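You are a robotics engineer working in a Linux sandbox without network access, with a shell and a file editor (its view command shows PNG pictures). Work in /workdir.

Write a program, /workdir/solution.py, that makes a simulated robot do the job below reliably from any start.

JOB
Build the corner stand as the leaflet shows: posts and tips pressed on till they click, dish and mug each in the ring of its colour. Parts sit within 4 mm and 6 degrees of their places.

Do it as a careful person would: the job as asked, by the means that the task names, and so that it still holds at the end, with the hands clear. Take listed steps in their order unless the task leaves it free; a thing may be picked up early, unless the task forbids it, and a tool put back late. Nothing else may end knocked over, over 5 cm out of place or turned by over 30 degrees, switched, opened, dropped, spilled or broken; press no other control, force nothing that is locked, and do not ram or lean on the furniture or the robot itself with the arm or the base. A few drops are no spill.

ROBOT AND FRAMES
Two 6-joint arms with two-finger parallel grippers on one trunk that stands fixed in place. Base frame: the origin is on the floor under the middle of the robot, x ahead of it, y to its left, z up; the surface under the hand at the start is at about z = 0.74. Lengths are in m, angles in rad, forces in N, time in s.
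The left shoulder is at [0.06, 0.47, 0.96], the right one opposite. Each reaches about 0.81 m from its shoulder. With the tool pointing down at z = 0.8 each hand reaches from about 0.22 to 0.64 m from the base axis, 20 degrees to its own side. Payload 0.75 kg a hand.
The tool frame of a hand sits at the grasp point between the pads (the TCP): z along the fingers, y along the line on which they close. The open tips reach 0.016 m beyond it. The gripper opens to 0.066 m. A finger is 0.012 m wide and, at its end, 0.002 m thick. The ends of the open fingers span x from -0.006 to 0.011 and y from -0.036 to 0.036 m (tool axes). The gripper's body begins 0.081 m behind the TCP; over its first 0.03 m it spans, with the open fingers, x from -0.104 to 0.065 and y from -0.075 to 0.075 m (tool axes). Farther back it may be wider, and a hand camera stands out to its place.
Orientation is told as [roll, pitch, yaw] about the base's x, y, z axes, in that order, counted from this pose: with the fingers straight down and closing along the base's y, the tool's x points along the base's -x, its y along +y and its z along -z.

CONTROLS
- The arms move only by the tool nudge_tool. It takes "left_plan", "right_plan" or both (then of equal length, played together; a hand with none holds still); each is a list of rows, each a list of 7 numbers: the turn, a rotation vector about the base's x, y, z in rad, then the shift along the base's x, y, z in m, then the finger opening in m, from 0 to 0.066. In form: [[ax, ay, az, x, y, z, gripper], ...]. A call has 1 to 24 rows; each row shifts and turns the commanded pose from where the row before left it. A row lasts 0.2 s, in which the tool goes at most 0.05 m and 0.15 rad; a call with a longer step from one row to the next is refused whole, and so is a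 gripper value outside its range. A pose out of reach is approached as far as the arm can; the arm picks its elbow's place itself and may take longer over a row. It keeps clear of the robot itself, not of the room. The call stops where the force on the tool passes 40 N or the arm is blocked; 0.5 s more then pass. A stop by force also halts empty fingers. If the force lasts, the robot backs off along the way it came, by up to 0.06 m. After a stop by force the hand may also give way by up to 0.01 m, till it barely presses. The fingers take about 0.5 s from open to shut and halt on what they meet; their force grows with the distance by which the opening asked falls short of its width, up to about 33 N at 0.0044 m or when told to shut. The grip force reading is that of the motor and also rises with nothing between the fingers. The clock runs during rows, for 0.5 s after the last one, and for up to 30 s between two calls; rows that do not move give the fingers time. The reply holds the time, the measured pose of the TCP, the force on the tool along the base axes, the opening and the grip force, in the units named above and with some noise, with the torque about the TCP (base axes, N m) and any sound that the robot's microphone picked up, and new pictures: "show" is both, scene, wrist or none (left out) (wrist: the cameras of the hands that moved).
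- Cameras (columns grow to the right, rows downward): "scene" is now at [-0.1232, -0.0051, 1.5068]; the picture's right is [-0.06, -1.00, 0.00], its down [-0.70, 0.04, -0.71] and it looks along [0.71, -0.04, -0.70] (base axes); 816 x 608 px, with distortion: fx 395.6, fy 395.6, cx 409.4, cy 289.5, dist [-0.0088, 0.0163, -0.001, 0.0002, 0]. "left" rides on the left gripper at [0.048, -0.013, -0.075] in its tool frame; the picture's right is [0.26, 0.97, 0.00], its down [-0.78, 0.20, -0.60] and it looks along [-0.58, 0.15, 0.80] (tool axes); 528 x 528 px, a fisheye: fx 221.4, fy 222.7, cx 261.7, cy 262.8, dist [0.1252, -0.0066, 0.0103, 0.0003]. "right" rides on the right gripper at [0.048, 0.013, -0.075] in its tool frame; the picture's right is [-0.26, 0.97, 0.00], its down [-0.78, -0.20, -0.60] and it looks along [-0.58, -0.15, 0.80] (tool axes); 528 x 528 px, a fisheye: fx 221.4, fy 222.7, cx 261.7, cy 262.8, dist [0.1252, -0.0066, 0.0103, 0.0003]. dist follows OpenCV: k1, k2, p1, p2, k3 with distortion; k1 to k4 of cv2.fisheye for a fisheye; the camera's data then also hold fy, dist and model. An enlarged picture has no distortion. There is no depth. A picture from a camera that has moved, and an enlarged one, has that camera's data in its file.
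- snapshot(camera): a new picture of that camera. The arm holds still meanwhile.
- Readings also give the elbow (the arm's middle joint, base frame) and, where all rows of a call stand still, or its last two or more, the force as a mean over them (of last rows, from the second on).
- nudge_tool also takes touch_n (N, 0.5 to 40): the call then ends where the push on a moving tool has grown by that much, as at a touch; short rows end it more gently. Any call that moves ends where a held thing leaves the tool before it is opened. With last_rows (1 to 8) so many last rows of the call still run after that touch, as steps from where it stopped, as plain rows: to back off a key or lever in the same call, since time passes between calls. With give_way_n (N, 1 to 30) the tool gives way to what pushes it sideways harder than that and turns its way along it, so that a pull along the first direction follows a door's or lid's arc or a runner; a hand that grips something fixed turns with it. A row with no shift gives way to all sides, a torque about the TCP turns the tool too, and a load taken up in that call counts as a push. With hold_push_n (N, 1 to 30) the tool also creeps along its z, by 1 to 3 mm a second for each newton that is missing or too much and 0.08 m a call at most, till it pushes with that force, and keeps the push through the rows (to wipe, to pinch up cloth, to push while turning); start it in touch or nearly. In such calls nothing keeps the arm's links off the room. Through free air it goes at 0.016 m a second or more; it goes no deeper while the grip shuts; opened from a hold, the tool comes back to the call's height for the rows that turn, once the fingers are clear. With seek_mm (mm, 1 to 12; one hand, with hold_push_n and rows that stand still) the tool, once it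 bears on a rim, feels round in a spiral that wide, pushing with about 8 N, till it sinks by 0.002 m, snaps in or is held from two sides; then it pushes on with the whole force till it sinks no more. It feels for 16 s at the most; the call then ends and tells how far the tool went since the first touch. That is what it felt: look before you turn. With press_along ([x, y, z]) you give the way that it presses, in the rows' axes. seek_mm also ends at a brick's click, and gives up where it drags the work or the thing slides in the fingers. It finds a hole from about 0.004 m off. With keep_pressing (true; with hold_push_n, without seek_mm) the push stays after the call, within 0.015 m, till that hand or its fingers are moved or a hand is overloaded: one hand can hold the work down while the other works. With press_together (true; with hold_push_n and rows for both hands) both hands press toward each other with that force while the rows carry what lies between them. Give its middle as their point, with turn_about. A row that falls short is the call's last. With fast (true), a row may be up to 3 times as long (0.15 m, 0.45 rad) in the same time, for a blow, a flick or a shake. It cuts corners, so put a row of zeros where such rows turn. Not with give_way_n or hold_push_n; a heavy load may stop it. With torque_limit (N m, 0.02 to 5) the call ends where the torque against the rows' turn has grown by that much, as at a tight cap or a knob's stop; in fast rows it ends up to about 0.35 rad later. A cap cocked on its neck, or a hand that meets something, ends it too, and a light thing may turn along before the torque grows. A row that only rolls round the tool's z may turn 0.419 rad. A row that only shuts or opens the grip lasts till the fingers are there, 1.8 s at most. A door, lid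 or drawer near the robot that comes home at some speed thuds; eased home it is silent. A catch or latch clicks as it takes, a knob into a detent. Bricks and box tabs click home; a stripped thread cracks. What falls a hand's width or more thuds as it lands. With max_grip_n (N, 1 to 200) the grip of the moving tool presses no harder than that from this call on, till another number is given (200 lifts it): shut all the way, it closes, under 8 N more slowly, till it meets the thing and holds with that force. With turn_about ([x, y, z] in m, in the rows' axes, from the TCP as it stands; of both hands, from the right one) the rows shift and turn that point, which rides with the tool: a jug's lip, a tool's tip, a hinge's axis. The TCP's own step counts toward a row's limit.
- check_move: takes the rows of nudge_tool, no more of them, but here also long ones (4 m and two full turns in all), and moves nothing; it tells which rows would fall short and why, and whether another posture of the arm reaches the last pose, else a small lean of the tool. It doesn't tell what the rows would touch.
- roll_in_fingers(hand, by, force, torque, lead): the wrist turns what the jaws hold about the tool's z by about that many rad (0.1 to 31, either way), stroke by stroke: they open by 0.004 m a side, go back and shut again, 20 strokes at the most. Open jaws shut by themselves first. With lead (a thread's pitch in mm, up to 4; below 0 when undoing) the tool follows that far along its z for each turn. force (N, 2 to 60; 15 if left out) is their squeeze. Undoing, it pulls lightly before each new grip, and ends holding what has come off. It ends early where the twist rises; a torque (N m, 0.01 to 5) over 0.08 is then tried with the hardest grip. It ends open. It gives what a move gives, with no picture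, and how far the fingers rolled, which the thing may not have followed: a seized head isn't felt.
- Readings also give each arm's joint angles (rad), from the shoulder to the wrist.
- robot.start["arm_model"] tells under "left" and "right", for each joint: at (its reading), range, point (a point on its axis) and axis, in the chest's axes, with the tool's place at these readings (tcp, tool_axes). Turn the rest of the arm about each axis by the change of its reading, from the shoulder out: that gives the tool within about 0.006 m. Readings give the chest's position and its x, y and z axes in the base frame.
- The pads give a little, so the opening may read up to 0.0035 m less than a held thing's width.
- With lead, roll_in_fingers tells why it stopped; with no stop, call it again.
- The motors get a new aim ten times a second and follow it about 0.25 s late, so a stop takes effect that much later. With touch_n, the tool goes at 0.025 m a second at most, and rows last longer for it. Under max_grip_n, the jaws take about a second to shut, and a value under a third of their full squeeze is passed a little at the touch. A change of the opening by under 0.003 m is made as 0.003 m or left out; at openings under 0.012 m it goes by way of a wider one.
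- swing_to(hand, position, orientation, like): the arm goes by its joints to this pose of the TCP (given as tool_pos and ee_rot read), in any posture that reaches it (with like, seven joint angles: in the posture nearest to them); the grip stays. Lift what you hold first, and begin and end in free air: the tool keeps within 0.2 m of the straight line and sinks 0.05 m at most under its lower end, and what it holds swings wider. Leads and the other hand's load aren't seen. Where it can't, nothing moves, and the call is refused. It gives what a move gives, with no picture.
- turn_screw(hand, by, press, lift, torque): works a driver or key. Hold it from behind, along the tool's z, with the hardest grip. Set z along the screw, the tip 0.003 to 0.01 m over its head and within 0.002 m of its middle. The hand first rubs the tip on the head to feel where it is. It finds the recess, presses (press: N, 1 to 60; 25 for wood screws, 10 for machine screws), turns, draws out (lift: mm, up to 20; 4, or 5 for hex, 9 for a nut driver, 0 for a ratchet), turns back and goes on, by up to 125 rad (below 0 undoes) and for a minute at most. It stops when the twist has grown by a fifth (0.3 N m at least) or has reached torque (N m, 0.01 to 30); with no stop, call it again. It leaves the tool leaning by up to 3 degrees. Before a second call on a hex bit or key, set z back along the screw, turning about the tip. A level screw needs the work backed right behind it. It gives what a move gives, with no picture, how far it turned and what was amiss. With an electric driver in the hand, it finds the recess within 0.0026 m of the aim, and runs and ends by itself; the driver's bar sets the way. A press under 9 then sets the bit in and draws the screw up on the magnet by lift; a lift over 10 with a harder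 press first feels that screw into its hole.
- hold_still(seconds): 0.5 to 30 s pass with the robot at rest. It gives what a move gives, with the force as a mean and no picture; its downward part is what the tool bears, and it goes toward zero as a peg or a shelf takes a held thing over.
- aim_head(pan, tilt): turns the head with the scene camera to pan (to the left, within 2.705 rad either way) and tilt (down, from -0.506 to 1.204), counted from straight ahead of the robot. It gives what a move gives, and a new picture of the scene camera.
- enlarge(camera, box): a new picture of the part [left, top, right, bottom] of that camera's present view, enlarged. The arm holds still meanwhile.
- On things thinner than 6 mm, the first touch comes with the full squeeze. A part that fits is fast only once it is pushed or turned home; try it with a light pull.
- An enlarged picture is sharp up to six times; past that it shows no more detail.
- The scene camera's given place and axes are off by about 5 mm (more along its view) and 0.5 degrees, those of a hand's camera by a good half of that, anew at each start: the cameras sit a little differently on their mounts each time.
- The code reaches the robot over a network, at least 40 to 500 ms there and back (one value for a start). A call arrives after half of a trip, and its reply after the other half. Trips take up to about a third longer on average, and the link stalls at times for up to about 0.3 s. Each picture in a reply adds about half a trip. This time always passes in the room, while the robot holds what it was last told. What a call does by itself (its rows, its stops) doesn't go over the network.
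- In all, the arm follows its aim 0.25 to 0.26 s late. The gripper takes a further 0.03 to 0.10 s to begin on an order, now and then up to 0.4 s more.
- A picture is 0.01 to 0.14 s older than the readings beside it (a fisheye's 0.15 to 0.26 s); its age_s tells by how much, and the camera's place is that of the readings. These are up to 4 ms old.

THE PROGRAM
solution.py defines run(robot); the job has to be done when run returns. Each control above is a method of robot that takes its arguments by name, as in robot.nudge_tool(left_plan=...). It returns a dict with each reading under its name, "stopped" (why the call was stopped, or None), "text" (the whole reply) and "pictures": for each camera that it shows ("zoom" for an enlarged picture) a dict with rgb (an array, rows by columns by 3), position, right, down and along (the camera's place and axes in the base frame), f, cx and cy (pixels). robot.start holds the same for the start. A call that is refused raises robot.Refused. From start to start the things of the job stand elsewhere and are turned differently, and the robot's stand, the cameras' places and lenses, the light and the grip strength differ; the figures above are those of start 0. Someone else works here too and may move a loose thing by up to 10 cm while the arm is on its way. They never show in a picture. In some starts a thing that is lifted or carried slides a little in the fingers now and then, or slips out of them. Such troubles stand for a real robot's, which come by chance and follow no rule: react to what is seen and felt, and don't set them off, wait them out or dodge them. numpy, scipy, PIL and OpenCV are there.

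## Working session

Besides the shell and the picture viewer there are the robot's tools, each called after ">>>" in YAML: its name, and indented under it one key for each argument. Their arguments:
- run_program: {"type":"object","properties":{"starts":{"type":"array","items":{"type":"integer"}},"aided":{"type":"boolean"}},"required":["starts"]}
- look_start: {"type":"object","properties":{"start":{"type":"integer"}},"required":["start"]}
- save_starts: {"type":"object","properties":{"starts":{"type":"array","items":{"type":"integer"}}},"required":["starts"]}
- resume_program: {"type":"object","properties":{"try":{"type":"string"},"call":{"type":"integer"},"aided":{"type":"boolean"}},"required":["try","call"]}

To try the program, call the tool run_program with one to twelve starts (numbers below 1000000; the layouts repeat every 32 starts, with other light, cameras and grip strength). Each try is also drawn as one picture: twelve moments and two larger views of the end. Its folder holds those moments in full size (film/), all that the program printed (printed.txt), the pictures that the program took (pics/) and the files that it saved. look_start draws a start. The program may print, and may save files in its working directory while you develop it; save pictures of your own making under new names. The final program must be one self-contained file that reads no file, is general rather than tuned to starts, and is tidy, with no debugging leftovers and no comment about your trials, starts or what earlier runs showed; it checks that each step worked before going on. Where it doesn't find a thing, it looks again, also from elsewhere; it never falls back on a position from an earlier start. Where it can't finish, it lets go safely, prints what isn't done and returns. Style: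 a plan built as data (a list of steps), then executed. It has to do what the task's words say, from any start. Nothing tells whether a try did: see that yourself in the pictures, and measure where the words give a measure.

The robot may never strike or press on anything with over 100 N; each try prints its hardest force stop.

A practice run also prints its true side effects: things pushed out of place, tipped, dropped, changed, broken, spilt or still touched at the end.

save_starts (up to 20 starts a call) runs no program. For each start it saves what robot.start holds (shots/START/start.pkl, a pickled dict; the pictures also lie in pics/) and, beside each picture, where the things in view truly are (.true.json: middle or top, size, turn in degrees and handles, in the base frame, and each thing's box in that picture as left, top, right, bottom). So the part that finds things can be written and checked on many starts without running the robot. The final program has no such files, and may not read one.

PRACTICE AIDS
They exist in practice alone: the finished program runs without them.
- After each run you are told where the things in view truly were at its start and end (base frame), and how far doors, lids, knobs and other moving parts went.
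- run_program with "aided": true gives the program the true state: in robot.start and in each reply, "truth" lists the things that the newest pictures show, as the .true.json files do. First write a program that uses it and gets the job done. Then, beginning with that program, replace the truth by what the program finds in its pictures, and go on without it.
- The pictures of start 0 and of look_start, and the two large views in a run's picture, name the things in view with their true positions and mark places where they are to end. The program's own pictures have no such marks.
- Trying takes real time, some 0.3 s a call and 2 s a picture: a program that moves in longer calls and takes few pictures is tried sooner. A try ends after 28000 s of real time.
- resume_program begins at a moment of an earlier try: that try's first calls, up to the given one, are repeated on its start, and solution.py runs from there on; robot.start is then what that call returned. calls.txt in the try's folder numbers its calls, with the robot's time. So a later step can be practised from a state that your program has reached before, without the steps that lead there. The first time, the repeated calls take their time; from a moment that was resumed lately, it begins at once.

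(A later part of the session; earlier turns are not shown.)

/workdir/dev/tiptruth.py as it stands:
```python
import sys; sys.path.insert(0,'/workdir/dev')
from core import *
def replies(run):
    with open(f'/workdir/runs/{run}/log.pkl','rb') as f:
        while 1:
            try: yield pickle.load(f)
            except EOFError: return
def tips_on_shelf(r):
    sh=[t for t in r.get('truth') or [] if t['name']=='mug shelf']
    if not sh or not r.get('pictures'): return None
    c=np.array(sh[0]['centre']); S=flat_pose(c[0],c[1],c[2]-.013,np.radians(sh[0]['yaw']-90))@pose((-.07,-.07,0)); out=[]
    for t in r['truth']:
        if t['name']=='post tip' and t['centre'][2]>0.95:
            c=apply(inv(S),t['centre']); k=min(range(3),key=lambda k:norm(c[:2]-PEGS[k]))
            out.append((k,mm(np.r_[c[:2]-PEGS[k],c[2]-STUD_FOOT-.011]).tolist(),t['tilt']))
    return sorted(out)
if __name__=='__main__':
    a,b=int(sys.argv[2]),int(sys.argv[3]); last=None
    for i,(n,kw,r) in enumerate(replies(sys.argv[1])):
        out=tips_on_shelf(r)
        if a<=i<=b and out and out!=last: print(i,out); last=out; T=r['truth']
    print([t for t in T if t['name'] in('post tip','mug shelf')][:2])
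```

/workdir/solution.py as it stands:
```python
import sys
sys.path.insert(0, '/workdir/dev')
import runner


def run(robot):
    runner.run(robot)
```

```bash
cd /workdir; cat src/e_arm.py src/g_routes.py
```

```text
# ----------------------------------------------------------------------------
# The arms
# ----------------------------------------------------------------------------

OPEN = 0.066
ROW_SHIFT, ROW_TURN, MAX_ROWS = 0.045, 0.135, 24
FINGERS_DOWN = about(Y, np.pi)

# Waist, shoulder, elbow, forearm roll, wrist and tool roll: all zero with the arm stretched straight ahead.
JOINT_AXES = (Z, Y, Y, X, Y, X)
JOINT_LOW = np.array([-2.0, -2.7, 0.45, -2.9, 0.22, -2.9])
JOINT_HIGH = np.array([2.0, -0.17, 2.7, 2.9, 2.12, 2.9])
SLACK = np.array([1.4, 11.0, 5.0, 2.2, 2.8, 1.8]) * 1e-3  # half of each joint's friction band, rad
STIFFNESS = np.array([76.0, 295.0, 295.0, 62.0, 125.0, 10.0])  # of each joint's motor, N m per rad
OWN_WEIGHT = 8.5  # an arm sags by itself as it would under this many newtons at the TCP


def leaning(heading, lean):
    """The tool's pose with the fingers leaning from straight down toward a heading."""
    return about(Z, heading) @ about(Y, -np.asarray(lean)) @ FINGERS_DOWN


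def within_limits(joints, margin):
    return ((joints > JOINT_LOW + margin) & (joints < JOINT_HIGH - margin)).all(-1)


class Linkage:
    """The kinematics of an arm."""

    def __init__(self, model, chest):
        joints = np.array([*np.array(model["point"])[[1, 3, 5]], model["tcp"]]) + chest
        self.shoulder = joints[0]
        self.upper, self.fore, self.hand = norm(np.diff(joints, axis=0), axis=1)

    def frames(self, joints):
        """The frame at each joint, and last that of the tool."""
        frames = [pose(self.shoulder)]
        for axis, angle, length in zip(JOINT_AXES, joints.T, (0, self.upper, self.fore, 0, 0, self.hand)):
            frames.append(frames[-1] @ about(axis, angle) @ pose((length, 0, 0)))
        return frames[:-1] + [frames[-1] @ about(Y, np.pi / 2)]

    def tool(self, joints):
        return self.frames(joints)[-1]

    def joints(self, tools, least_bend=0.0):
        """The joint angles for poses of the tool; a pose out of reach is drawn in toward the shoulder."""
        x, y, z = (tools[..., :3, 3] - self.hand * tools[..., :3, Z] - self.shoulder).T
        cosine = (x * x + y * y + z * z - self.upper ** 2 - self.fore ** 2) / (2 * self.upper * self.fore)
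        waist, bend = np.arctan2(y, x), np.arccos(np.clip(cosine, -1, np.cos(least_bend)))
        pitch = -np.arctan2(z, np.hypot(x, y)) - np.arctan2(np.sin(bend), self.upper / self.fore + np.cos(bend))
        wrist = about(Y, -pitch - bend) @ about(Z, -waist) @ tools @ about(Y, -np.pi / 2)
        return np.stack([waist, pitch, bend, np.arctan2(wrist[..., 1, 0], -wrist[..., 2, 0]),
                         np.arccos(np.clip(wrist[..., 0, 0], -1, 1)),
                         np.arctan2(wrist[..., 0, 1], wrist[..., 0, 2])], -1)

    def jacobian(self, joints, point=(0, 0, 0)):
        """How a point of the tool moves and turns with each joint."""
        *frames, tool = self.frames(joints)
        axes = np.array([frame[:3, axis] for frame, axis in zip(frames, JOINT_AXES)])
        return np.vstack([np.cross(axes, apply(tool, point) - np.array(frames)[:, :3, 3]).T, axes.T])


class Arm:
    """One arm. Its `pose` is where the tool truly is: the readings, corrected by what the cameras saw."""

    def __init__(self, robot, name):
        self.robot, self.name, self.side = robot, name, 1 if name == "left" else -1
        self.linkage = Linkage(robot.start["arm_model"][name], np.array(robot.start["chest position"]))
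        # The errors of the readings: in the joints, in the shoulder's place, in the tool's frame,
        # and one in the tool's frame that wanders as the arm moves.
        self.error, self.wander = np.zeros(21), spread(0.0012, 0.007)
        self.covariance = block_diag(np.diag(np.square([0.025, 0.01, 0.015, 0.06, 0.03, 0.03, 0.008, 0.008, 0.003])),
                                     spread(0.003, 0.012), self.wander)
        self.hand, self.limbs = (Thing(kind, pose(), hand_solids(self.side, OPEN)) for kind in ("hand", "limbs"))
        self.held, self.clicked, self.joints, self.bad_postures = None, False, np.zeros(6), []
        self.read(robot.start)
        self.camera = Rig(inv(self.pose) @ camera_pose(robot.start["pictures"][name]))
        # The motors' aim lies beyond the joints by the sag, and by the friction band on the side last taken up.
        self.aim, self.slack, self.opening = self.joints, np.zeros(6), OPEN

    @property
    def pose(self):
        return self.hand.pose

    def reading(self, name):
        return np.array(self.reply[f"{self.name}_{name}"], float)

    def listen(self, reply):
        self.clicked |= "snap" in str(reply.get("heard"))

    def read(self, reply):
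        self.reply = reply
        self.listen(reply)
        axes = Rotation.from_euler("xyz", self.reading("ee_rot")).as_matrix()
        joints = self.linkage.joints(pose(self.reading("tool_pos"), axes) @ FINGERS_DOWN)
        kept = np.exp(-norm(joints - self.joints))
        fade = np.r_[np.ones(15), np.full(6, kept)]
        self.error, self.covariance = fade * self.error, np.outer(fade, fade) * self.covariance
        self.covariance[15:, 15:] += (1 - kept ** 2) * self.wander
        self.joints, self.gap = joints, float(self.reading("finger_gap"))
        before, self.hand.pose = self.pose, self.true_pose(joints)
        if self.held:
            self.held.pose = self.pose @ inv(before) @ self.held.pose
        self.hand.reshape(hand_solids(self.side, self.gap))
        self.limbs.reshape(limb_solids([frame[:3, 3] for frame in self.linkage.frames(joints + self.error[:6])[1:4]]))

    def tool_error(self):
        return twisted(pose(), self.error[9:15] + self.error[15:])

    def true_pose(self, joints):
        return pose(self.error[6:9]) @ self.linkage.tool(joints + self.error[:6]) @ self.tool_error()

    def joints_for(self, goals, least_bend=0.0):
        tools = pose(-self.error[6:9]) @ goals @ inv(self.tool_error())
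        return self.linkage.joints(tools, least_bend + self.error[2]) - self.error[:6]

    def heading(self, point):
        x, y, _ = point - self.linkage.shoulder
        return np.arctan2(y, x)

    def bringing(self, frame, height):
        """The tool's pose that brings the held part to a height over a frame."""
        return raised(frame, height) @ inv(self.held.pose) @ self.pose

    def error_slopes(self):
        axes = block_diag(self.pose[:3, :3], self.pose[:3, :3])
        return np.hstack([self.linkage.jacobian(self.joints + self.error[:6]), np.eye(6, 3), axes, axes])

    def doubt(self):
        """The covariance of the tool's true pose."""
        slopes = self.error_slopes()
        return slopes @ self.covariance @ slopes.T + spread(0.0002, 0.001)

    def looseness(self, slide):
        """The covariance of the held thing's pose: it slides most readily down between the pads, and pivots there."""
        axes, lever = self.pose[:3, :3], self.held.place - self.pose[:3, 3]
        carry = np.block([[axes, np.cross(axes.T, lever).T], [np.zeros((3, 3)), axes]])
        play = np.diag(np.square([slide / 2, 0.0007, slide / 2, 0.025, 20 * slide, 0.025]))
        return carry @ play @ carry.T + spread(0, 0, height=slide)

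    def learn(self, doubt_left):
        """Takes over a pose of the hand that was found in a picture."""
        slopes, doubt = self.error_slopes(), self.doubt()
        gain = self.covariance @ slopes.T @ inv(doubt)
        for _ in range(3):
            self.error = self.error + gain @ twist_between(self.true_pose(self.joints), self.pose)
        self.error[15:] += slopes[:, 15:].T @ twist_between(self.true_pose(self.joints), self.pose)
        self.covariance = self.covariance - gain @ (doubt - doubt_left) @ gain.T

    def play(self, aims, free=True):
        """Leads the motors' aim through a list of joint angles; in free air the joints then show where it truly is."""
        rows, before = [], self.joints
        for aim in aims:
            twist = twist_between(self.linkage.tool(self.aim), self.linkage.tool(aim))
            count = int(max(norm(twist[:3]) / ROW_SHIFT, norm(twist[3:]) / ROW_TURN)) + 1
            rows += [[*map(float, np.roll(twist / count, 3)), float(self.opening)]] * count
            self.aim = aim
        for first in range(0, len(rows), MAX_ROWS):
            self.read(self.robot.nudge_tool(**{f"{self.name}_plan": rows[first:first + MAX_ROWS]}))
            stop = self.reply["stopped"] or next((key for key in self.reply if "out of reach" in key), None)
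            if stop:
                self.aim, self.slack = self.joints + self.sag(self.joints) + self.strain(), np.zeros(6)
                raise Trouble(f"the {self.name} arm stopped: {stop}")
        if free:
            lag, moved = self.aim - self.joints - self.sag(self.joints), self.joints - before
            excess = lag - np.where(moved * self.slack > 0.002, self.slack * SLACK, np.clip(lag, -SLACK, SLACK))
            LOG("lag", self, excess)
            self.aim = self.aim - excess * (1.0 if norm(moved) > 0.15 else 0.5)

    def sag(self, joints):
        return OWN_WEIGHT * self.linkage.jacobian(joints)[Z] / STIFFNESS

    def strain(self):
        """How far the motors' aim lies beyond the joints, going by the force that is read."""
        load = np.r_[self.reading("ft_force"), self.reading("torque")]
        return -self.linkage.jacobian(self.joints).T @ load / STIFFNESS

    def aims_along(self, path):
        """The aims that lead through a list of joint angles, with each joint's friction band taken up."""
        aims = []
        for joints, target in zip([self.joints, *path], path):
            self.slack = np.where(abs(target - joints) > 2e-4, np.sign(target - joints), self.slack)
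            aims.append(target + self.sag(target) + self.slack * SLACK)
        return aims

    def follow(self, path, free=True):
        """Goes through a list of joint angles and comes to rest gently."""
        *path, last, end = [self.joints, *path]
        self.play(self.aims_along([*path, last, *easing(last, end)][1:]), free)

    def move(self, goal, stride=0.02, free=True):
        """Goes to a true pose along a straight line."""
        twist = twist_between(self.pose, goal)
        count = int(max(norm(twist[:3]) / stride, norm(twist[3:]) / 0.08)) + 1
        line = np.array([twisted(self.pose, twist * k / count) for k in range(1, count + 1)])
        path = self.joints_for(line, JOINT_LOW[2] - 0.05)
        if abs(np.diff([self.joints, *path], axis=0)).max() > 0.8:
            raise Trouble(f"the {self.name} wrist cannot follow a straight line here")
        self.follow(path, free)

    def settle(self, goal, point, across=0.0007, angle=0.025, tries=4):
        """Brings a point of the tool to where it would be at the goal, as nearly as a few small steps can."""
        tolerance = np.array([across, across, 0.002, angle, angle, angle])
        for _ in range(tries):
            miss = twist_between(self.pose @ pose(point), goal @ pose(point))
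            if norm(miss[:2]) < across and (abs(miss) < tolerance).all():
                return
            jacobian = self.linkage.jacobian(self.joints + self.error[:6], point)
            step = self.least_step(jacobian / tolerance[:, None], miss / tolerance)
            self.play(easing(self.aim, np.where(step == 0, self.aim, self.aims_along([self.joints + step])[0])))

    def least_step(self, jacobian, miss):
        """The joints' step for a small miss; a joint turns back through its friction band only if it must."""
        choices = []
        for still in itertools.product((False, True), repeat=2):
            moving, step = ~np.array([False, *still, False, False, False]), np.zeros(6)
            step[moving] = np.linalg.lstsq(jacobian[:, moving], miss, rcond=None)[0]
            scatter = moving * (0.0003 + 0.15 * abs(step) + 0.1 * SLACK * abs(np.sign(step) - self.slack))
            choices.append((norm(jacobian @ step - miss) ** 2 + norm(jacobian * scatter) ** 2, step))
        return min(choices, key=lambda choice: choice[0])[1]

    def press(self, goal, point, forces, least=0.0):
        """Presses down at a point of the tool with one force after the other, keeping it straight over the goal.

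        It ends early after a click, once the least force is reached, or where the tool sinks well below the goal.
        """
        def held():
            return self.joints_for(raised(goal, self.pose[2, 3] - goal[2, 3]))

        trim = np.zeros(6)
        for force in forces:
            levers = -self.linkage.jacobian(self.joints + self.error[:6], point)[Z]
            self.slack = np.clip(levers / 0.05, -1, 1) * (force > 0)
            aim = held() + self.slack * SLACK + trim + (force - OWN_WEIGHT) * levers / STIFFNESS
            self.play(np.linspace(self.aim, aim, 4)[1:], free=False)
            LOG("press", self, force, goal)
            if (self.clicked and force >= least) or self.pose[2, 3] < goal[2, 3] - 0.007:
                return
            trim += 0.5 * (held() - self.joints)

    def grip(self, opening):
        self.opening = opening
        self.rest()

    def rest(self):
        self.play([self.aim], free=False)


def easing(start, end):
    return [start + share * (end - start) for share in (0.6, 0.9, 1.0)]


# ----------------------------------------------------------------------------
# Grasps, and routes from where a part is to its seat
# ----------------------------------------------------------------------------

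# The ways to hold each round part: the width between the fingers, how far off the axis and how high they hold it,
# how far beyond the TCP, and what that costs.
HOLDS = {"post": [(0.018, 0, 0.068, 0.002, 0.0), (0.018, 0, 0.068, 0.011, 0.5)],
         "tip": [(0.02, 0, 0.016, 0.009, 0.0), (0.02, 0, 0.014, 0.011, 0.5)],
         "dish": [(0.056, 0, 0.016, 0.009, 0.5), (WALL, 0.0265, 0.016, 0.009, 0.0), (WALL, -0.0265, 0.016, 0.009, 0.0)],
         "mug": [(0.048, 0, 0.052, 0.002, 0.0), (0.048, 0, 0.06, 0.011, 0.8)]}
RELAY_COST = 5.0
JOINT_STRIDES = np.array([0.045, 0.06, 0.1, 0.12, 0.12, 0.12])


class Grasp(NamedTuple):
    tool: np.ndarray    # the tool's pose in the part's frame
    width: np.ndarray   # of the part between the fingers
    cost: np.ndarray


class Route(NamedTuple):
    cost: float
    part: Thing
    arm: Arm
    tool: np.ndarray    # the tool's pose as it takes the part
    width: float
    ghosts: list        # if the part is only set aside: things that it is to keep clear of, though they are not there


def cheapest(routes):
    return min(routes, key=lambda route: route.cost)


def opening_for(width):
    return np.minimum(width + 0.02, OPEN) * (width > 0)


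def grasps_of(kind):
    """All the grasps of a part: a round one is held by its sides or its wall, a shelf by its wall."""
    def fingers_at(point, heading, leans, depth, width, costs):
        return pose(point) @ leaning(heading, leans) @ pose((-0.003, 0, -depth)), np.full(len(leans), width), costs

    families = []
    for width, aside, height, depth, cost in HOLDS.get(kind, ()):
        leans = np.arange(-3.1, 3.15, 0.1) if kind in ("post", "tip") else np.arange(-0.3, 1.0 if aside else 1.5, 0.05)
        costs = cost + np.minimum((leans - 0.35) ** 2, 1.5)
        families.append(fingers_at((0, aside, height), 0, leans, depth, width, costs))
    if kind not in HOLDS:
        leans, wall = np.arange(-0.3, 0.75, 0.1), quadrant(WALL / 2)
        for start, end, share in ((0, 1, 0.42), (0, 1, 0.54), (-1, 0, 0.58), (-1, 0, 0.46), (4, 5, 0.5), (9, 10, 0.5)):
            along = wall[end] - wall[start]
            point = (*wall[start] + share * along, 0.022)
            families += [fingers_at(point, np.arctan2(y, x), leans, 0.009, WALL, (leans - 0.2) ** 2)
                         for x, y in (along, -along)]
    return Grasp(*map(np.concatenate, zip(*families)))


def pushes_on(part):
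    """The ways to press on a part's top with the shut fingers leaning so far that the outer side of one lies level."""
    leans, sides = np.array(list(itertools.product((1.04, 1.11, 1.18), (-1, 1)))).T
    backs = FINGER_BACK * np.c_[np.ones(6), -sides, np.ones(6)]
    return Grasp(pose(2 * part.middle) @ leaning(0, leans) @ about(Z, sides * np.pi / 2) @ pose(-backs),
                 np.zeros(6), 5 * (1.18 - leans))


def same_poses(kind, frame):
    """The poses in which a part looks as it does in this one, and in which the fingers can get round it."""
    return frame @ all_round(1 if kind not in ROUND else 24 if abs(frame[2, 2]) > 0.5 else 2)


def surface_points(solid, spacing):
    points = []
    for a, b, c in solid.corners()[ConvexHull(solid.corners()).simplices]:
        count = int(max(norm(b - a), norm(c - a), norm(c - b)) / spacing * 1.5) + 1
        points += [a + (i * (b - a) + j * (c - a)) / count for i in range(count + 1) for j in range(count + 1 - i)]
    points = np.array(points)
    return np.vstack([solid.corners(), points[np.unique(points // spacing, axis=0, return_index=True)[1]]])


@functools.cache
def hand_points(side):
    """Points on the shut hand, how they move as it opens, and the distance that each is to keep."""
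    parts = list(map(surface_points, hand_solids(side, 0), (0.005, 0.005, 0.012, 0.012, 0.02, 0.028, 0.02, 0.014)))
    points = np.vstack(parts)
    parting = np.repeat([-0.5, 0.5, -0.5, 0.5, 0, 0, 0, 0], list(map(len, parts)))
    return points, np.outer(parting, (0, 1, 0)), 0.08 * (FINGER[0][2] - points[:, Z])


class Terrain:
    """The things as seen from straight above: how high they reach, and how much room there is beside them."""

    CELL, LAYER = 0.0025, 0.003
    CORNER = REACH_LOW - 0.05

    def __init__(self, things):
        marks = map(np.arange, self.CORNER, REACH_HIGH + 0.1, [self.CELL] * 2)
        self.cells = np.stack(np.meshgrid(*marks, indexing="ij"), -1)
        self.height = heights(things, self.cells.reshape(-1, 2)).reshape(self.cells.shape[:2])
        levels = np.arange(TABLE_TOP + 1e-4, self.height.max() + self.LAYER, self.LAYER)
        self.beside = np.array([cv2.distanceTransform((self.height < z).astype(np.uint8), cv2.DIST_L2, 5).clip(0, 255)
                                .astype(np.uint8) for z in levels])

    def room_at(self, points):
        """How far each point could be moved sideways before it met something."""
        row, column = np.moveaxis(np.clip((points[..., :2] - self.CORNER) / self.CELL + 0.5, 0,
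                                          np.array(self.height.shape) - 1).astype(int), -1, 0)
        layer = np.clip((points[..., Z] - TABLE_TOP) / self.LAYER + 1, 0, len(self.beside) - 1).astype(int)
        above = points[..., Z] > self.height[row, column]
        return np.where(above, self.beside[layer, row, column] - 0.5, -1) * self.CELL

    def room(self, arm, joints, opening, under=0.001, load=np.zeros((0, 3))):
        """The room round an arm in each posture, with some points that it carries and a gap kept under it all."""
        points, parting, margins = hand_points(arm.side)
        _, _, elbow, wrist, *_ = arm.linkage.frames(joints + arm.error[:6])
        forearm = np.linspace(elbow[:, :3, 3], wrist[:, :3, 3], 12, axis=1)
        tools = arm.true_pose(joints)
        points = np.hstack([apply(tools, points + np.multiply.outer(opening, parting)), apply(tools, load), forearm])
        margins = np.r_[margins, np.zeros(len(load)), np.full(12, 0.05)]
        return (self.room_at(points - np.outer(margins + under, UP)) - margins).min(1)

    def free_spots(self, radius):
        """Places among the things, and so surely over the table, where the floor is level and clear all round."""
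        outline = self.cells[self.height > TABLE_TOP + 0.001]
        sides = ConvexHull(outline).equations
        disc = cv2.getStructuringElement(cv2.MORPH_ELLIPSE, (2 * int(radius / self.CELL) + 1,) * 2)
        free = ((cv2.dilate(self.height, disc) - cv2.erode(self.height, disc) < 0.001)
                & (self.height < TABLE_TOP + 0.007) & (self.cells @ sides[:, :2].T + sides[:, 2] < -0.02).all(-1))
        spots = np.dstack([self.cells, self.height])[free]
        depths = cv2.distanceTransform(free.astype(np.uint8), cv2.DIST_L2, 5)[free]
        chosen = []
        while len(spots):
            chosen.append(spots[depths.argmax()])
            apart = norm(spots - chosen[-1], axis=1) > 0.045
            spots, depths = spots[apart], depths[apart]
        return chosen

    def path(self, arm, goal, opening):
        """Two lists of joint angles: straight up and across at the least safe height, and down to the goal."""
        load = np.zeros((0, 3))
        if arm.held:
            load = apply(inv(arm.pose) @ arm.held.pose, np.vstack([surface_points(s, 0.012) for s in arm.held.solids]))

        def rising(end, rise):
            line = raised(end, np.linspace(0, rise, int(rise / 0.025) + 2))
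            return arm.joints_for(line, JOINT_LOW[2]).clip(JOINT_LOW - 0.1, JOINT_HIGH)

        for height in max(arm.pose[2, 3], goal[2, 3]) + np.arange(0, 0.4, 0.025):
            up, down = (rising(end, height - end[2, 3]) for end in (arm.pose, goal))
            across = np.linspace(up[-1], down[-1], int(max(abs(down[-1] - up[-1]) / JOINT_STRIDES)) + 2)
            legs = np.vstack([up[1:], across[1:]]), down[-2::-1]
            if (self.room(arm, across, opening, 0.025, load).min() > 0.025
                    and abs(np.diff(np.vstack(legs), axis=0)).max() < 0.6):
                return legs
        raise Trouble(f"the {arm.name} arm has no free way")


class Planner:
    """Chooses the arm, the grasp and any stops on the table by which a part gets to its seat."""

    def __init__(self, scene, part, seat, ghosts=(), leniency=0.0):
        self.arms, self.part, self.seats = scene.arms, part, same_poses(part.kind, seat)
        self.grasps, self.ghosts, self.leniency = grasps_of(part.kind), ghosts, leniency
        others = [thing for thing in scene.things if thing is not part]
        self.now = Terrain(others)
        self.later = Terrain([*others, *ghosts]) if ghosts else self.now

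    def costs(self, terrain, arm, frames, grasps, leniency):
        """How awkward it is to hold the part in each frame by each grasp; infinite where it can't be done."""
        tools = (frames[:, None] @ grasps.tool).reshape(-1, 4, 4)
        openings = np.tile(opening_for(grasps.width), len(frames))
        wrists = tools[:, :2, 3] - arm.linkage.hand * tools[:, :2, Z]
        usable = np.flatnonzero((tools[:, 2, Z] < -0.25) & (norm(wrists, axis=1) > WRIST_TO_TRUNK)
                                & (apply(tools, HAND_BULGE)[:, 0, X] > BODY_FRONT))
        costs = np.full(len(tools), np.inf)
        margin = np.array([0.0, 0.02, 0.05, 0.15, 0.08, 0.15]) * (1 - leniency)
        for height in (0.025, 0.0):
            joints = arm.joints_for(raised(tools[usable], height)).reshape(-1, 6)
            within = within_limits(joints, margin)
            usable, joints = usable[within], joints[within]
        for some in np.array_split(np.arange(len(usable)), len(usable) // 300 + 1) if len(usable) else ():
            room = terrain.room(arm, joints[some], openings[usable[some]], 0.001 - 0.002 * leniency)
            _, _, bend, roll, wrist, spin = joints[some].T
            costs[usable[some]] = np.where(
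                room < 0.003 - 0.002 * leniency, np.inf,
                (0.006 / room.clip(0.001, 0.02)) ** 2 + (np.maximum(0.95 - bend, 0) / 0.33) ** 2
                + (np.maximum(0.7 - wrist, 0) / 0.35) ** 2 + 0.6 * roll ** 2 + 0.08 * spin ** 2
                + sum(2.5 * np.exp(-(norm(joints[some] - bad, axis=1) / 0.4) ** 2) for bad in arm.bad_postures))
        return costs.reshape(len(frames), len(grasps.tool))

    def direct(self):
        """For each arm and grasp: the cost of going straight to the seat."""
        return {arm: self.costs(self.later, arm, self.seats, self.grasps, self.leniency).min(0) + self.grasps.cost
                for arm in self.arms}

    def relays(self):
        """Poses in which the part may be put down, the cost of going on from each, and the cost for each arm
        and grasp of going by way of them."""
        kind = self.part.kind
        attitudes = [pose()] if kind in ROUND else list(upright(kind, 12))
        if kind in LYING_RADIUS and (self.part.pose[2, 2] < 0.5 or self.part.in_hand and self.leniency):
            attitudes += list(lying(kind, 12))
        spots = np.repeat(self.later.free_spots(0.7 * self.part.size + 0.01), len(attitudes), axis=0)
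        if not len(spots):
            raise Trouble(f"there is no room to put the {kind} down")
        stops = [same_poses(kind, pose(spot) @ attitude) for spot, attitude in zip(spots, itertools.cycle(attitudes))]
        sizes = [len(stop) for stop in stops]
        hard_to_see = 1.5 * (kind == "tip") * (spots[:, Z] < TABLE_TOP + 0.002)  # wood on wood
        reach = {arm: np.minimum.reduceat(self.costs(self.later, arm, np.vstack(stops), self.grasps, self.leniency),
                                          np.cumsum(sizes) - sizes) for arm in self.arms}
        relayed = self.direct
        for _ in range(3):
            rest = RELAY_COST + hard_to_see + np.min([(reach[arm] + np.minimum(self.direct[arm], relayed[arm])).min(1)
                                                      for arm in self.arms], axis=0)
            relayed = {arm: (reach[arm] + rest[:, None]).min(0) + self.grasps.cost for arm in self.arms}
        return np.vstack(stops), np.repeat(rest, sizes), relayed

    def best(self, frame, grasps, onward, terrain):
        """The best of some grasps of the part in a frame, given for each arm and grasp the cost of going on."""
        frames, routes = same_poses(self.part.kind, frame), []
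        for arm in self.arms:
            costs = self.costs(terrain, arm, frames, grasps, self.leniency) + onward[arm]
            which, grasp = np.unravel_index(costs.argmin(), costs.shape)
            tool = frames[which] @ grasps.tool[grasp]
            routes.append(Route(costs.min(), self.part, arm, tool, grasps.width[grasp], self.ghosts))
        return cheapest(routes)

    def pick(self, onward, terrain):
        return self.best(self.part.pose, self.grasps, onward, terrain)

    def push(self):
        pushes = pushes_on(self.part)
        return self.best(self.seats[0], pushes, dict.fromkeys(self.arms, pushes.cost), self.now)

    def straight(self):
        return self.pick(self.direct, self.now)

    def relayed(self):
        return self.pick(self.relays[2], self.now)

    def hemmed_in(self):
        """Whether the part will be hard to take once the ghosts are there."""
        anywhere = dict.fromkeys(self.arms, self.grasps.cost)
        return self.pick(anywhere, self.later).cost > self.pick(anywhere, self.now).cost + RELAY_COST

    def place(self, arm, to_seat):
        """Where a held part is to go next: its pose there and, unless that is its seat, the height to let go at."""
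        def costs_at(frames):
            return self.costs(self.later, arm, frames, grasp, 1.0)[:, 0]

        grasp = Grasp((inv(self.part.pose) @ arm.pose)[None], np.array([arm.gap]), 0.0)
        seat_costs = costs_at(self.seats) + (0 if to_seat else np.inf)
        if seat_costs.min() > RELAY_COST + 3:
            stops, rest, _ = self.relays
            for fall in (0.0, 0.008, 0.016, 0.03):
                costs = costs_at(raised(stops, fall)) + np.minimum(rest, 100) + 200 * bool(fall)
                if costs.min() < seat_costs.min():
                    return stops[costs.argmin()], fall
        if np.isinf(seat_costs.min()):
            raise Trouble(f"there is no place for the {self.part.kind}")
        return self.seats[seat_costs.argmin()], None
```

```bash
cd /workdir; python3 dev/build.py && cp dev/final.py solution.py && cp dev/final.py dev/final_049.py; grep -c "" solution.py; grep -n "open(\|import " solution.py
```

```text
unused local edges eye
2176 lines; longest 120 ; over 120: 0
2175
8:import collections
9:import contextlib
10:import functools
11:import itertools
12:from typing import NamedTuple
14:import cv2
15:import numpy as np
16:from scipy.linalg import block_diag
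17:from scipy.ndimage import gaussian_filter1d
18:from scipy.spatial import ConvexHull
19:from scipy.spatial.transform import Rotation
```

>>> run_program:
  starts: [5000,5001,5002,5003,5004,5005,5006,5007]
  aided: false

```text
start 5000: the program ran to its end; ended at 1316 s after 803 calls; force stops 0; side effects: none; picture: runs/049_start5000/film.png
truly, at the start (base frame, m): marble stand base middle [0.417, 0.054, 0.756], turned -96.0 degrees; soap shelf middle [0.364, 0.27, 0.759], turned -93.0 degrees; mug shelf middle [0.534, 0.26, 0.758], turned -93.0 degrees; round soap dish middle [0.563, -0.167, 0.757], turned -90.0 degrees; tooth mug middle [0.676, -0.285, 0.777], turned -78.0 degrees; bamboo post middle [0.48, -0.155, 0.792], turned -90.0 degrees; bamboo post middle [0.48, -0.21, 0.792], turned -90.0 degrees; bamboo post middle [0.48, -0.265, 0.792], turned -90.0 degrees; bamboo post middle [0.415, -0.155, 0.792], turned -90.0 degrees; bamboo post middle [0.415, -0.21, 0.792], turned -90.0 degrees; bamboo post middle [0.415, -0.265, 0.792], turned -90.0 degrees; post tip middle [0.408, -0.091, 0.751], turned 91.0 degrees; post tip middle [0.288, -0.154, 0.756], turned -40.0 degrees; post tip middle [0.348, -0.145, 0.756], turned -29.0 degrees; black post tray middle [0.445, -0.21, 0.747], turned -90.0 degrees; black shelf tray middle [0.449, 0.265, 0.745], turned -93.0 degrees
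truly, at the end (base frame, m): marble stand base middle [0.417, 0.054, 0.756], turned -95.0 degrees; soap shelf middle [0.417, 0.054, 0.86], turned -95.0 degrees; mug shelf middle [0.418, 0.053, 0.96], turned -95.0 degrees; round soap dish middle [0.422, 0.059, 0.871], turned -109.0 degrees; tooth mug middle [0.425, 0.06, 0.999], turned -69.0 degrees; bamboo post middle [0.468, -0.004, 0.807], turned -138.0 degrees; bamboo post middle [0.369, 0.115, 0.807], turned -156.0 degrees; bamboo post middle [0.478, 0.105, 0.807], turned -171.0 degrees; bamboo post middle [0.468, -0.004, 0.909], turned -125.0 degrees; bamboo post middle [0.37, 0.114, 0.909], turned 171.0 degrees; bamboo post middle [0.478, 0.104, 0.909], turned 175.0 degrees; post tip middle [0.37, 0.114, 0.975], turned 40.0 degrees; post tip middle [0.478, 0.104, 0.975], turned 0.0 degrees; post tip middle [0.469, -0.005, 0.975], turned -137.0 degrees; black shelf tray middle [0.449, 0.265, 0.745], turned -93.0 degrees
The stand is built.

start 5001: the program ran to its end; ended at 1268 s after 871 calls; force stops 0; side effects: none; picture: runs/049_start5001/film.png
truly, at the start (base frame, m): marble stand base middle [0.44, 0.098, 0.756], turned -98.0 degrees; soap shelf middle [0.368, 0.302, 0.759], turned -87.0 degrees; mug shelf middle [0.538, 0.31, 0.758], turned -87.0 degrees; round soap dish middle [0.583, -0.146, 0.757], turned 178.0 degrees; tooth mug middle [0.675, -0.214, 0.777], turned -96.0 degrees; bamboo post middle [0.48, -0.105, 0.792], turned -90.0 degrees; bamboo post middle [0.48, -0.16, 0.792], turned -90.0 degrees; bamboo post middle [0.48, -0.215, 0.792], turned -90.0 degrees; bamboo post middle [0.415, -0.105, 0.792], turned -90.0 degrees; bamboo post middle [0.415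, -0.16, 0.792], turned -90.0 degrees; bamboo post middle [0.415, -0.215, 0.792], turned -90.0 degrees; post tip middle [0.489, -0.035, 0.751], turned -24.0 degrees; post tip middle [0.289, -0.077, 0.756], turned 2.0 degrees; post tip middle [0.294, -0.214, 0.756], turned -123.0 degrees; black post tray middle [0.445, -0.16, 0.747], turned -90.0 degrees; black shelf tray middle [0.453, 0.306, 0.745], turned -87.0 degrees
truly, at the end (base frame, m): marble stand base middle [0.44, 0.098, 0.756], turned -98.0 degrees; soap shelf middle [0.44, 0.098, 0.86], turned -98.0 degrees; mug shelf middle [0.44, 0.097, 0.96], turned -98.0 degrees; round soap dish middle [0.446, 0.104, 0.871], turned 177.0 degrees; tooth mug middle [0.446, 0.103, 0.999], turned -103.0 degrees; bamboo post middle [0.489, 0.038, 0.807], turned -6.0 degrees; bamboo post middle [0.395, 0.16, 0.909], turned -143.0 degrees; bamboo post middle [0.395, 0.161, 0.807], turned -155.0 degrees; bamboo post middle [0.488, 0.038, 0.909], turned 174.0 degrees; post tip middle [0.488, 0.037, 0.975], turned -122.0 degrees; post tip middle [0.503, 0.145, 0.975], turned 23.0 degrees; post tip middle [0.395, 0.16, 0.975], turned 154.0 degrees; black shelf tray middle [0.453, 0.306, 0.745], turned -87.0 degrees
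The stand is built.

start 5002: the program ran to its end; ended at 1370 s after 792 calls; force stops 0; side effects: none; picture: runs/049_start5002/film.png
truly, at the start (base frame, m): marble stand base middle [0.432, 0.065, 0.756], turned -92.0 degrees; soap shelf middle [0.36, 0.32, 0.759], turned -90.0 degrees; mug shelf middle [0.53, 0.32, 0.758], turned -90.0 degrees; round soap dish middle [0.562, -0.122, 0.757], turned -90.0 degrees; tooth mug middle [0.587, -0.23, 0.782], turned 78.0 degrees; bamboo post middle [0.479, -0.11, 0.792], turned -90.0 degrees; bamboo post middle [0.479, -0.165, 0.792], turned -90.0 degrees; bamboo post middle [0.48, -0.22, 0.792], turned -90.0 degrees; bamboo post middle [0.414, -0.111, 0.792], turned -90.0 degrees; bamboo post middle [0.414, -0.166, 0.792], turned -90.0 degrees; bamboo post middle [0.415, -0.221, 0.792], turned -90.0 degrees; post tip middle [0.426, -0.045, 0.751], turned 121.0 degrees; post tip middle [0.322, -0.175, 0.756], turned -123.0 degrees; post tip middle [0.378, -0.167, 0.756], turned 89.0 degrees; black post tray middle [0.444, -0.166, 0.747], turned -90.0 degrees; black shelf tray middle [0.445, 0.32, 0.745], turned -90.0 degrees
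truly, at the end (base frame, m): marble stand base middle [0.432, 0.065, 0.756], turned -92.0 degrees; soap shelf middle [0.431, 0.066, 0.86], turned -92.0 degrees; mug shelf middle [0.432, 0.066, 0.96], turned -92.0 degrees; round soap dish middle [0.439, 0.073, 0.871], turned -19.0 degrees; tooth mug middle [0.437, 0.073, 0.999], turned 47.0 degrees; bamboo post middle [0.486, 0.01, 0.807], turned -138.0 degrees; bamboo post middle [0.381, 0.123, 0.807], turned -123.0 degrees; bamboo post middle [0.486, 0.011, 0.909], turned 179.0 degrees; bamboo post middle [0.38, 0.124, 0.909], turned 162.0 degrees; post tip middle [0.381, 0.124, 0.975], turned 164.0 degrees; post tip middle [0.49, 0.12, 0.975], turned -96.0 degrees; post tip middle [0.486, 0.011, 0.975], turned -33.0 degrees; black shelf tray middle [0.445, 0.32, 0.745], turned -90.0 degrees
The stand is built.

start 5003: the program ran to its end; ended at 1155 s after 787 calls; force stops 0; side effects: none; picture: runs/049_start5003/film.png
truly, at the start (base frame, m): marble stand base middle [0.458, 0.042, 0.756], turned -76.0 degrees; soap shelf middle [0.416, 0.256, 0.759], turned -92.0 degrees; mug shelf middle [0.586, 0.251, 0.758], turned -92.0 degrees; round soap dish middle [0.585, -0.163, 0.757], turned -102.0 degrees; tooth mug middle [0.613, -0.253, 0.782], turned -90.0 degrees; bamboo post middle [0.53, -0.155, 0.792], turned -90.0 degrees; bamboo post middle [0.53, -0.21, 0.792], turned -90.0 degrees; bamboo post middle [0.53, -0.265, 0.792], turned -90.0 degrees; bamboo post middle [0.465, -0.155, 0.792], turned -90.0 degrees; bamboo post middle [0.465, -0.21, 0.792], turned -90.0 degrees; bamboo post middle [0.465, -0.265, 0.792], turned -90.0 degrees; post tip middle [0.444,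 -0.087, 0.751], turned 39.0 degrees; post tip middle [0.346, -0.185, 0.756], turned 102.0 degrees; post tip middle [0.626, -0.086, 0.751], turned -68.0 degrees; black shelf tray middle [0.501, 0.253, 0.745], turned -92.0 degrees; black post tray middle [0.495, -0.21, 0.747], turned -90.0 degrees
truly, at the end (base frame, m): marble stand base middle [0.458, 0.042, 0.756], turned -75.0 degrees; soap shelf middle [0.457, 0.042, 0.86], turned -75.0 degrees; mug shelf middle [0.456, 0.042, 0.96], turned -76.0 degrees; round soap dish middle [0.462, 0.049, 0.871], turned -25.0 degrees; tooth mug middle [0.462, 0.049, 0.999], turned -105.0 degrees; bamboo post middle [0.498, 0.11, 0.807], turned -120.0 degrees; bamboo post middle [0.393, 0.083, 0.807], turned -118.0 degrees; bamboo post middle [0.392, 0.083, 0.909], turned -164.0 degrees; bamboo post middle [0.525, 0.005, 0.909], turned 179.0 degrees; bamboo post middle [0.497, 0.11, 0.909], turned -165.0 degrees; post tip middle [0.524, 0.005, 0.975], turned 129.0 degrees; post tip middle [0.497, 0.11, 0.975], turned 104.0 degrees; post tip middle [0.391, 0.083, 0.975], turned -54.0 degrees
The stand is built.

start 5004: the program ran to its end; ended at 1362 s after 813 calls; force stops 0; side effects: none; picture: runs/049_start5004/film.png
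truly, at the start (base frame, m): marble stand base middle [0.456, 0.087, 0.756], turned -77.0 degrees; soap shelf middle [0.365, 0.309, 0.759], turned -94.0 degrees; mug shelf middle [0.535, 0.298, 0.758], turned -94.0 degrees; round soap dish middle [0.694, -0.228, 0.752], turned -152.0 degrees; tooth mug middle [0.539, -0.228, 0.782], turned -66.0 degrees; bamboo post middle [0.465, -0.119, 0.792], turned -88.0 degrees; bamboo post middle [0.468, -0.174, 0.792], turned -88.0 degrees; bamboo post middle [0.47, -0.229, 0.792], turned -88.0 degrees; bamboo post middle [0.4, -0.122, 0.792], turned -88.0 degrees; bamboo post middle [0.403, -0.177, 0.792], turned -88.0 degrees; bamboo post middle [0.405, -0.232, 0.792], turned -88.0 degrees; post tip middle [0.311, -0.101, 0.756], turned -52.0 degrees; post tip middle [0.507, -0.164, 0.756], turned -88.0 degrees; post tip middle [0.423, -0.046, 0.751], turned 83.0 degrees; black post tray middle [0.433, -0.175, 0.747], turned -88.0 degrees; black shelf tray middle [0.45, 0.304, 0.745], turned -94.0 degrees
truly, at the end (base frame, m): marble stand base middle [0.456, 0.087, 0.756], turned -77.0 degrees; soap shelf middle [0.456, 0.087, 0.86], turned -77.0 degrees; mug shelf middle [0.456, 0.087, 0.96], turned -77.0 degrees; round soap dish middle [0.459, 0.094, 0.871], turned -103.0 degrees; tooth mug middle [0.461, 0.095, 0.999], turned 51.0 degrees; bamboo post middle [0.392, 0.13, 0.807], turned -172.0 degrees; bamboo post middle [0.523, 0.048, 0.807], turned 48.0 degrees; bamboo post middle [0.522, 0.047, 0.909], turned 30.0 degrees; bamboo post middle [0.392, 0.13, 0.909], turned 74.0 degrees; post tip middle [0.499, 0.154, 0.975], turned -23.0 degrees; post tip middle [0.392, 0.13, 0.975], turned 0.0 degrees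; post tip middle [0.523, 0.047, 0.975], turned 24.0 degrees; black shelf tray middle [0.45, 0.304, 0.745], turned -94.0 degrees
The stand is built.

start 5005: the program ran to its end; ended at 1343 s after 838 calls; force stops 0; side effects: none; picture: runs/049_start5005/film.png
truly, at the start (base frame, m): marble stand base middle [0.456, 0.044, 0.756], turned -116.0 degrees; soap shelf middle [0.365, 0.254, 0.759], turned -87.0 degrees; mug shelf middle [0.535, 0.262, 0.758], turned -87.0 degrees; round soap dish middle [0.563, -0.167, 0.757], turned -90.0 degrees; tooth mug middle [0.563, -0.253, 0.782], turned -90.0 degrees; bamboo post middle [0.48, -0.155, 0.792], turned -90.0 degrees; bamboo post middle [0.48, -0.21, 0.792], turned -90.0 degrees; bamboo post middle [0.48, -0.265, 0.792], turned -90.0 degrees; bamboo post middle [0.415, -0.155, 0.792], turned -90.0 degrees; bamboo post middle [0.415, -0.21, 0.792], turned -90.0 degrees; bamboo post middle [0.415, -0.265, 0.792], turned -90.0 degrees; post tip middle [0.377, -0.164, 0.756], turned 169.0 degrees; post tip middle [0.31, -0.278, 0.756], turned 78.0 degrees; post tip middle [0.42, -0.093, 0.751], turned -139.0 degrees; black post tray middle [0.445, -0.21, 0.747], turned -90.0 degrees; black shelf tray middle [0.45, 0.258, 0.745], turned -87.0 degrees
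truly, at the end (base frame, m): marble stand base middle [0.456, 0.044, 0.756], turned -116.0 degrees; soap shelf middle [0.456, 0.044, 0.86], turned -116.0 degrees; mug shelf middle [0.455, 0.044, 0.96], turned -116.0 degrees; round soap dish middle [0.464, 0.049, 0.871], turned -10.0 degrees; tooth mug middle [0.465, 0.048, 0.999], turned 4.0 degrees; bamboo post middle [0.483, -0.028, 0.807], turned -46.0 degrees; bamboo post middle [0.433, 0.118, 0.807], turned 166.0 degrees; bamboo post middle [0.483, -0.028, 0.909], turned 4.0 degrees; bamboo post middle [0.432, 0.118, 0.909], turned 51.0 degrees; post tip middle [0.482, -0.028, 0.975], turned -159.0 degrees; post tip middle [0.433, 0.118, 0.975], turned -72.0 degrees; black shelf tray middle [0.45, 0.258, 0.745], turned -87.0 degrees
The stand is built.

start 5006: the program ran to its end; ended at 1373 s after 833 calls; force stops 0; side effects: none; picture: runs/049_start5006/film.png
truly, at the start (base frame, m): marble stand base middle [0.457, 0.048, 0.756], turned -96.0 degrees; soap shelf middle [0.34, 0.24, 0.759], turned -86.0 degrees; mug shelf middle [0.51, 0.251, 0.758], turned -86.0 degrees; round soap dish middle [0.563, -0.167, 0.757], turned -90.0 degrees; tooth mug middle [0.557, -0.278, 0.782], turned 93.0 degrees; bamboo post middle [0.48, -0.155, 0.792], turned -90.0 degrees; bamboo post middle [0.48, -0.21, 0.792], turned -90.0 degrees; bamboo post middle [0.48, -0.265, 0.792], turned -90.0 degrees; bamboo post middle [0.415, -0.155, 0.792], turned -90.0 degrees; bamboo post middle [0.415, -0.21, 0.792], turned -90.0 degrees; bamboo post middle [0.415, -0.265, 0.792], turned -90.0 degrees; post tip middle [0.3, -0.244, 0.756], turned 1.0 degrees; post tip middle [0.428, -0.106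, 0.751], turned 126.0 degrees; post tip middle [0.57, -0.089, 0.751], turned 134.0 degrees; black post tray middle [0.445, -0.21, 0.747], turned -90.0 degrees; black shelf tray middle [0.425, 0.246, 0.745], turned -86.0 degrees
truly, at the end (base frame, m): marble stand base middle [0.457, 0.048, 0.756], turned -96.0 degrees; soap shelf middle [0.458, 0.048, 0.86], turned -96.0 degrees; mug shelf middle [0.458, 0.048, 0.96], turned -96.0 degrees; round soap dish middle [0.465, 0.055, 0.871], turned -17.0 degrees; tooth mug middle [0.465, 0.053, 0.999], turned -142.0 degrees; bamboo post middle [0.508, -0.01, 0.807], turned -5.0 degrees; bamboo post middle [0.41, 0.109, 0.807], turned 43.0 degrees; bamboo post middle [0.508, -0.01, 0.909], turned 41.0 degrees; bamboo post middle [0.41, 0.109, 0.909], turned 68.0 degrees; post tip middle [0.519, 0.099, 0.975], turned 147.0 degrees; post tip middle [0.41, 0.109, 0.975], turned 78.0 degrees; post tip middle [0.508, -0.01, 0.975], turned 99.0 degrees; black shelf tray middle [0.425, 0.246, 0.745], turned -86.0 degrees
The stand is built.

start 5007: the program ran to its end; ended at 1502 s after 841 calls; force stops 0; side effects: none; picture: runs/049_start5007/film.png
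truly, at the start (base frame, m): marble stand base middle [0.51, 0.015, 0.756], turned -68.0 degrees; soap shelf middle [0.401, 0.252, 0.759], turned -92.0 degrees; mug shelf middle [0.571, 0.247, 0.758], turned -92.0 degrees; round soap dish middle [0.613, -0.167, 0.757], turned -90.0 degrees; tooth mug middle [0.596, -0.256, 0.782], turned -15.0 degrees; bamboo post middle [0.53, -0.155, 0.792], turned -90.0 degrees; bamboo post middle [0.53, -0.21, 0.792], turned -90.0 degrees; bamboo post middle [0.53, -0.265, 0.792], turned -90.0 degrees; bamboo post middle [0.465, -0.155, 0.792], turned -90.0 degrees; bamboo post middle [0.465, -0.21, 0.792], turned -90.0 degrees; bamboo post middle [0.465, -0.265, 0.792], turned -90.0 degrees; post tip middle [0.337, -0.177, 0.756], turned -90.0 degrees; post tip middle [0.369, -0.094, 0.751], turned -42.0 degrees; post tip middle [0.412, -0.274, 0.756], turned 147.0 degrees; black post tray middle [0.495, -0.21, 0.747], turned -90.0 degrees; black shelf tray middle [0.486, 0.249, 0.745], turned -92.0 degrees
truly, at the end (base frame, m): marble stand base middle [0.51, 0.015, 0.756], turned -68.0 degrees; soap shelf middle [0.511, 0.015, 0.86], turned -68.0 degrees; mug shelf middle [0.511, 0.016, 0.96], turned -68.0 degrees; round soap dish middle [0.513, 0.024, 0.871], turned -39.0 degrees; tooth mug middle [0.516, 0.025, 0.999], turned -53.0 degrees; bamboo post middle [0.541, 0.087, 0.807], turned -131.0 degrees; bamboo post middle [0.44, 0.047, 0.807], turned -115.0 degrees; bamboo post middle [0.441, 0.048, 0.909], turned -174.0 degrees; bamboo post middle [0.542, 0.088, 0.909], turned -174.0 degrees; post tip middle [0.583, -0.013, 0.975], turned 155.0 degrees; post tip middle [0.542, 0.089, 0.975], turned -6.0 degrees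; post tip middle [0.441, 0.048, 0.975], turned -41.0 degrees
The stand is built.
```

```bash
cd /workdir; ls runs/049_start5005 runs/049_start5005/film; ls runs/049_start5005/pics | wc -l; ls runs/049_start5005/pics | tail -6; for s in runs/049_start*; do echo $s; cat $s/printed.txt; done; cat dev/endtruth.py
```

```text
runs/049_start5005:
calls.txt
film
film.png
pics
printed.txt
solution.py

runs/049_start5005/film:
00_0s.png
01_65s.png
02_119s.png
03_184s.png
04_254s.png
05_350s.png
06_484s.png
07_663s.png
08_863s.png
09_1065s.png
10_1246s.png
11_1343s.png
494
884_zoom.json
884_zoom.png
885_zoom.json
885_zoom.png
886_zoom.json
886_zoom.png
runs/049_start5000
The stand is built.
runs/049_start5001
The stand is built.
runs/049_start5002
The stand is built.
runs/049_start5003
The stand is built.
runs/049_start5004
The stand is built.
runs/049_start5005
The stand is built.
runs/049_start5006
The stand is built.
runs/049_start5007
The stand is built.
import sys; sys.path.insert(0,'/workdir/dev')
from tiptruth import *
for d in sorted(g for a in sys.argv[1:] for g in glob.glob('/workdir/runs/'+a+'*')):
    run=d.split('/')[-1]; last=None; hist={0:[],1:[],2:[]}
    try:
      for i,(n,kw,r) in enumerate(replies(run)):
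        out=tips_on_shelf(r)
        if r.get('heard') and 'snap' in str(r['heard']): 
            for h in hist.values():
                if h and h[-1]!='S': h.append('S')
        if out:
            last=out; T=r['truth']
            for k,p,t in out:
                s='%.0f,%.0f,%.0f/%d'%(*p,t)
                if p[2]<12 and s not in hist[k][-2:]: hist[k].append(s)
    except Exception as e: pass
    if last:
        print(run,'posts tilt',[t['tilt'] for t in T if t['name']=='bamboo post'],'shelf',[t['tilt'] for t in T if 'shelf' in t['name'] and 'tray' not in t['name']])
        for k in hist: print("   ",k," ".join(hist[k][:14] if len(hist[k])<15 else hist[k][:4]+[".."]+hist[k][-10:]))
```

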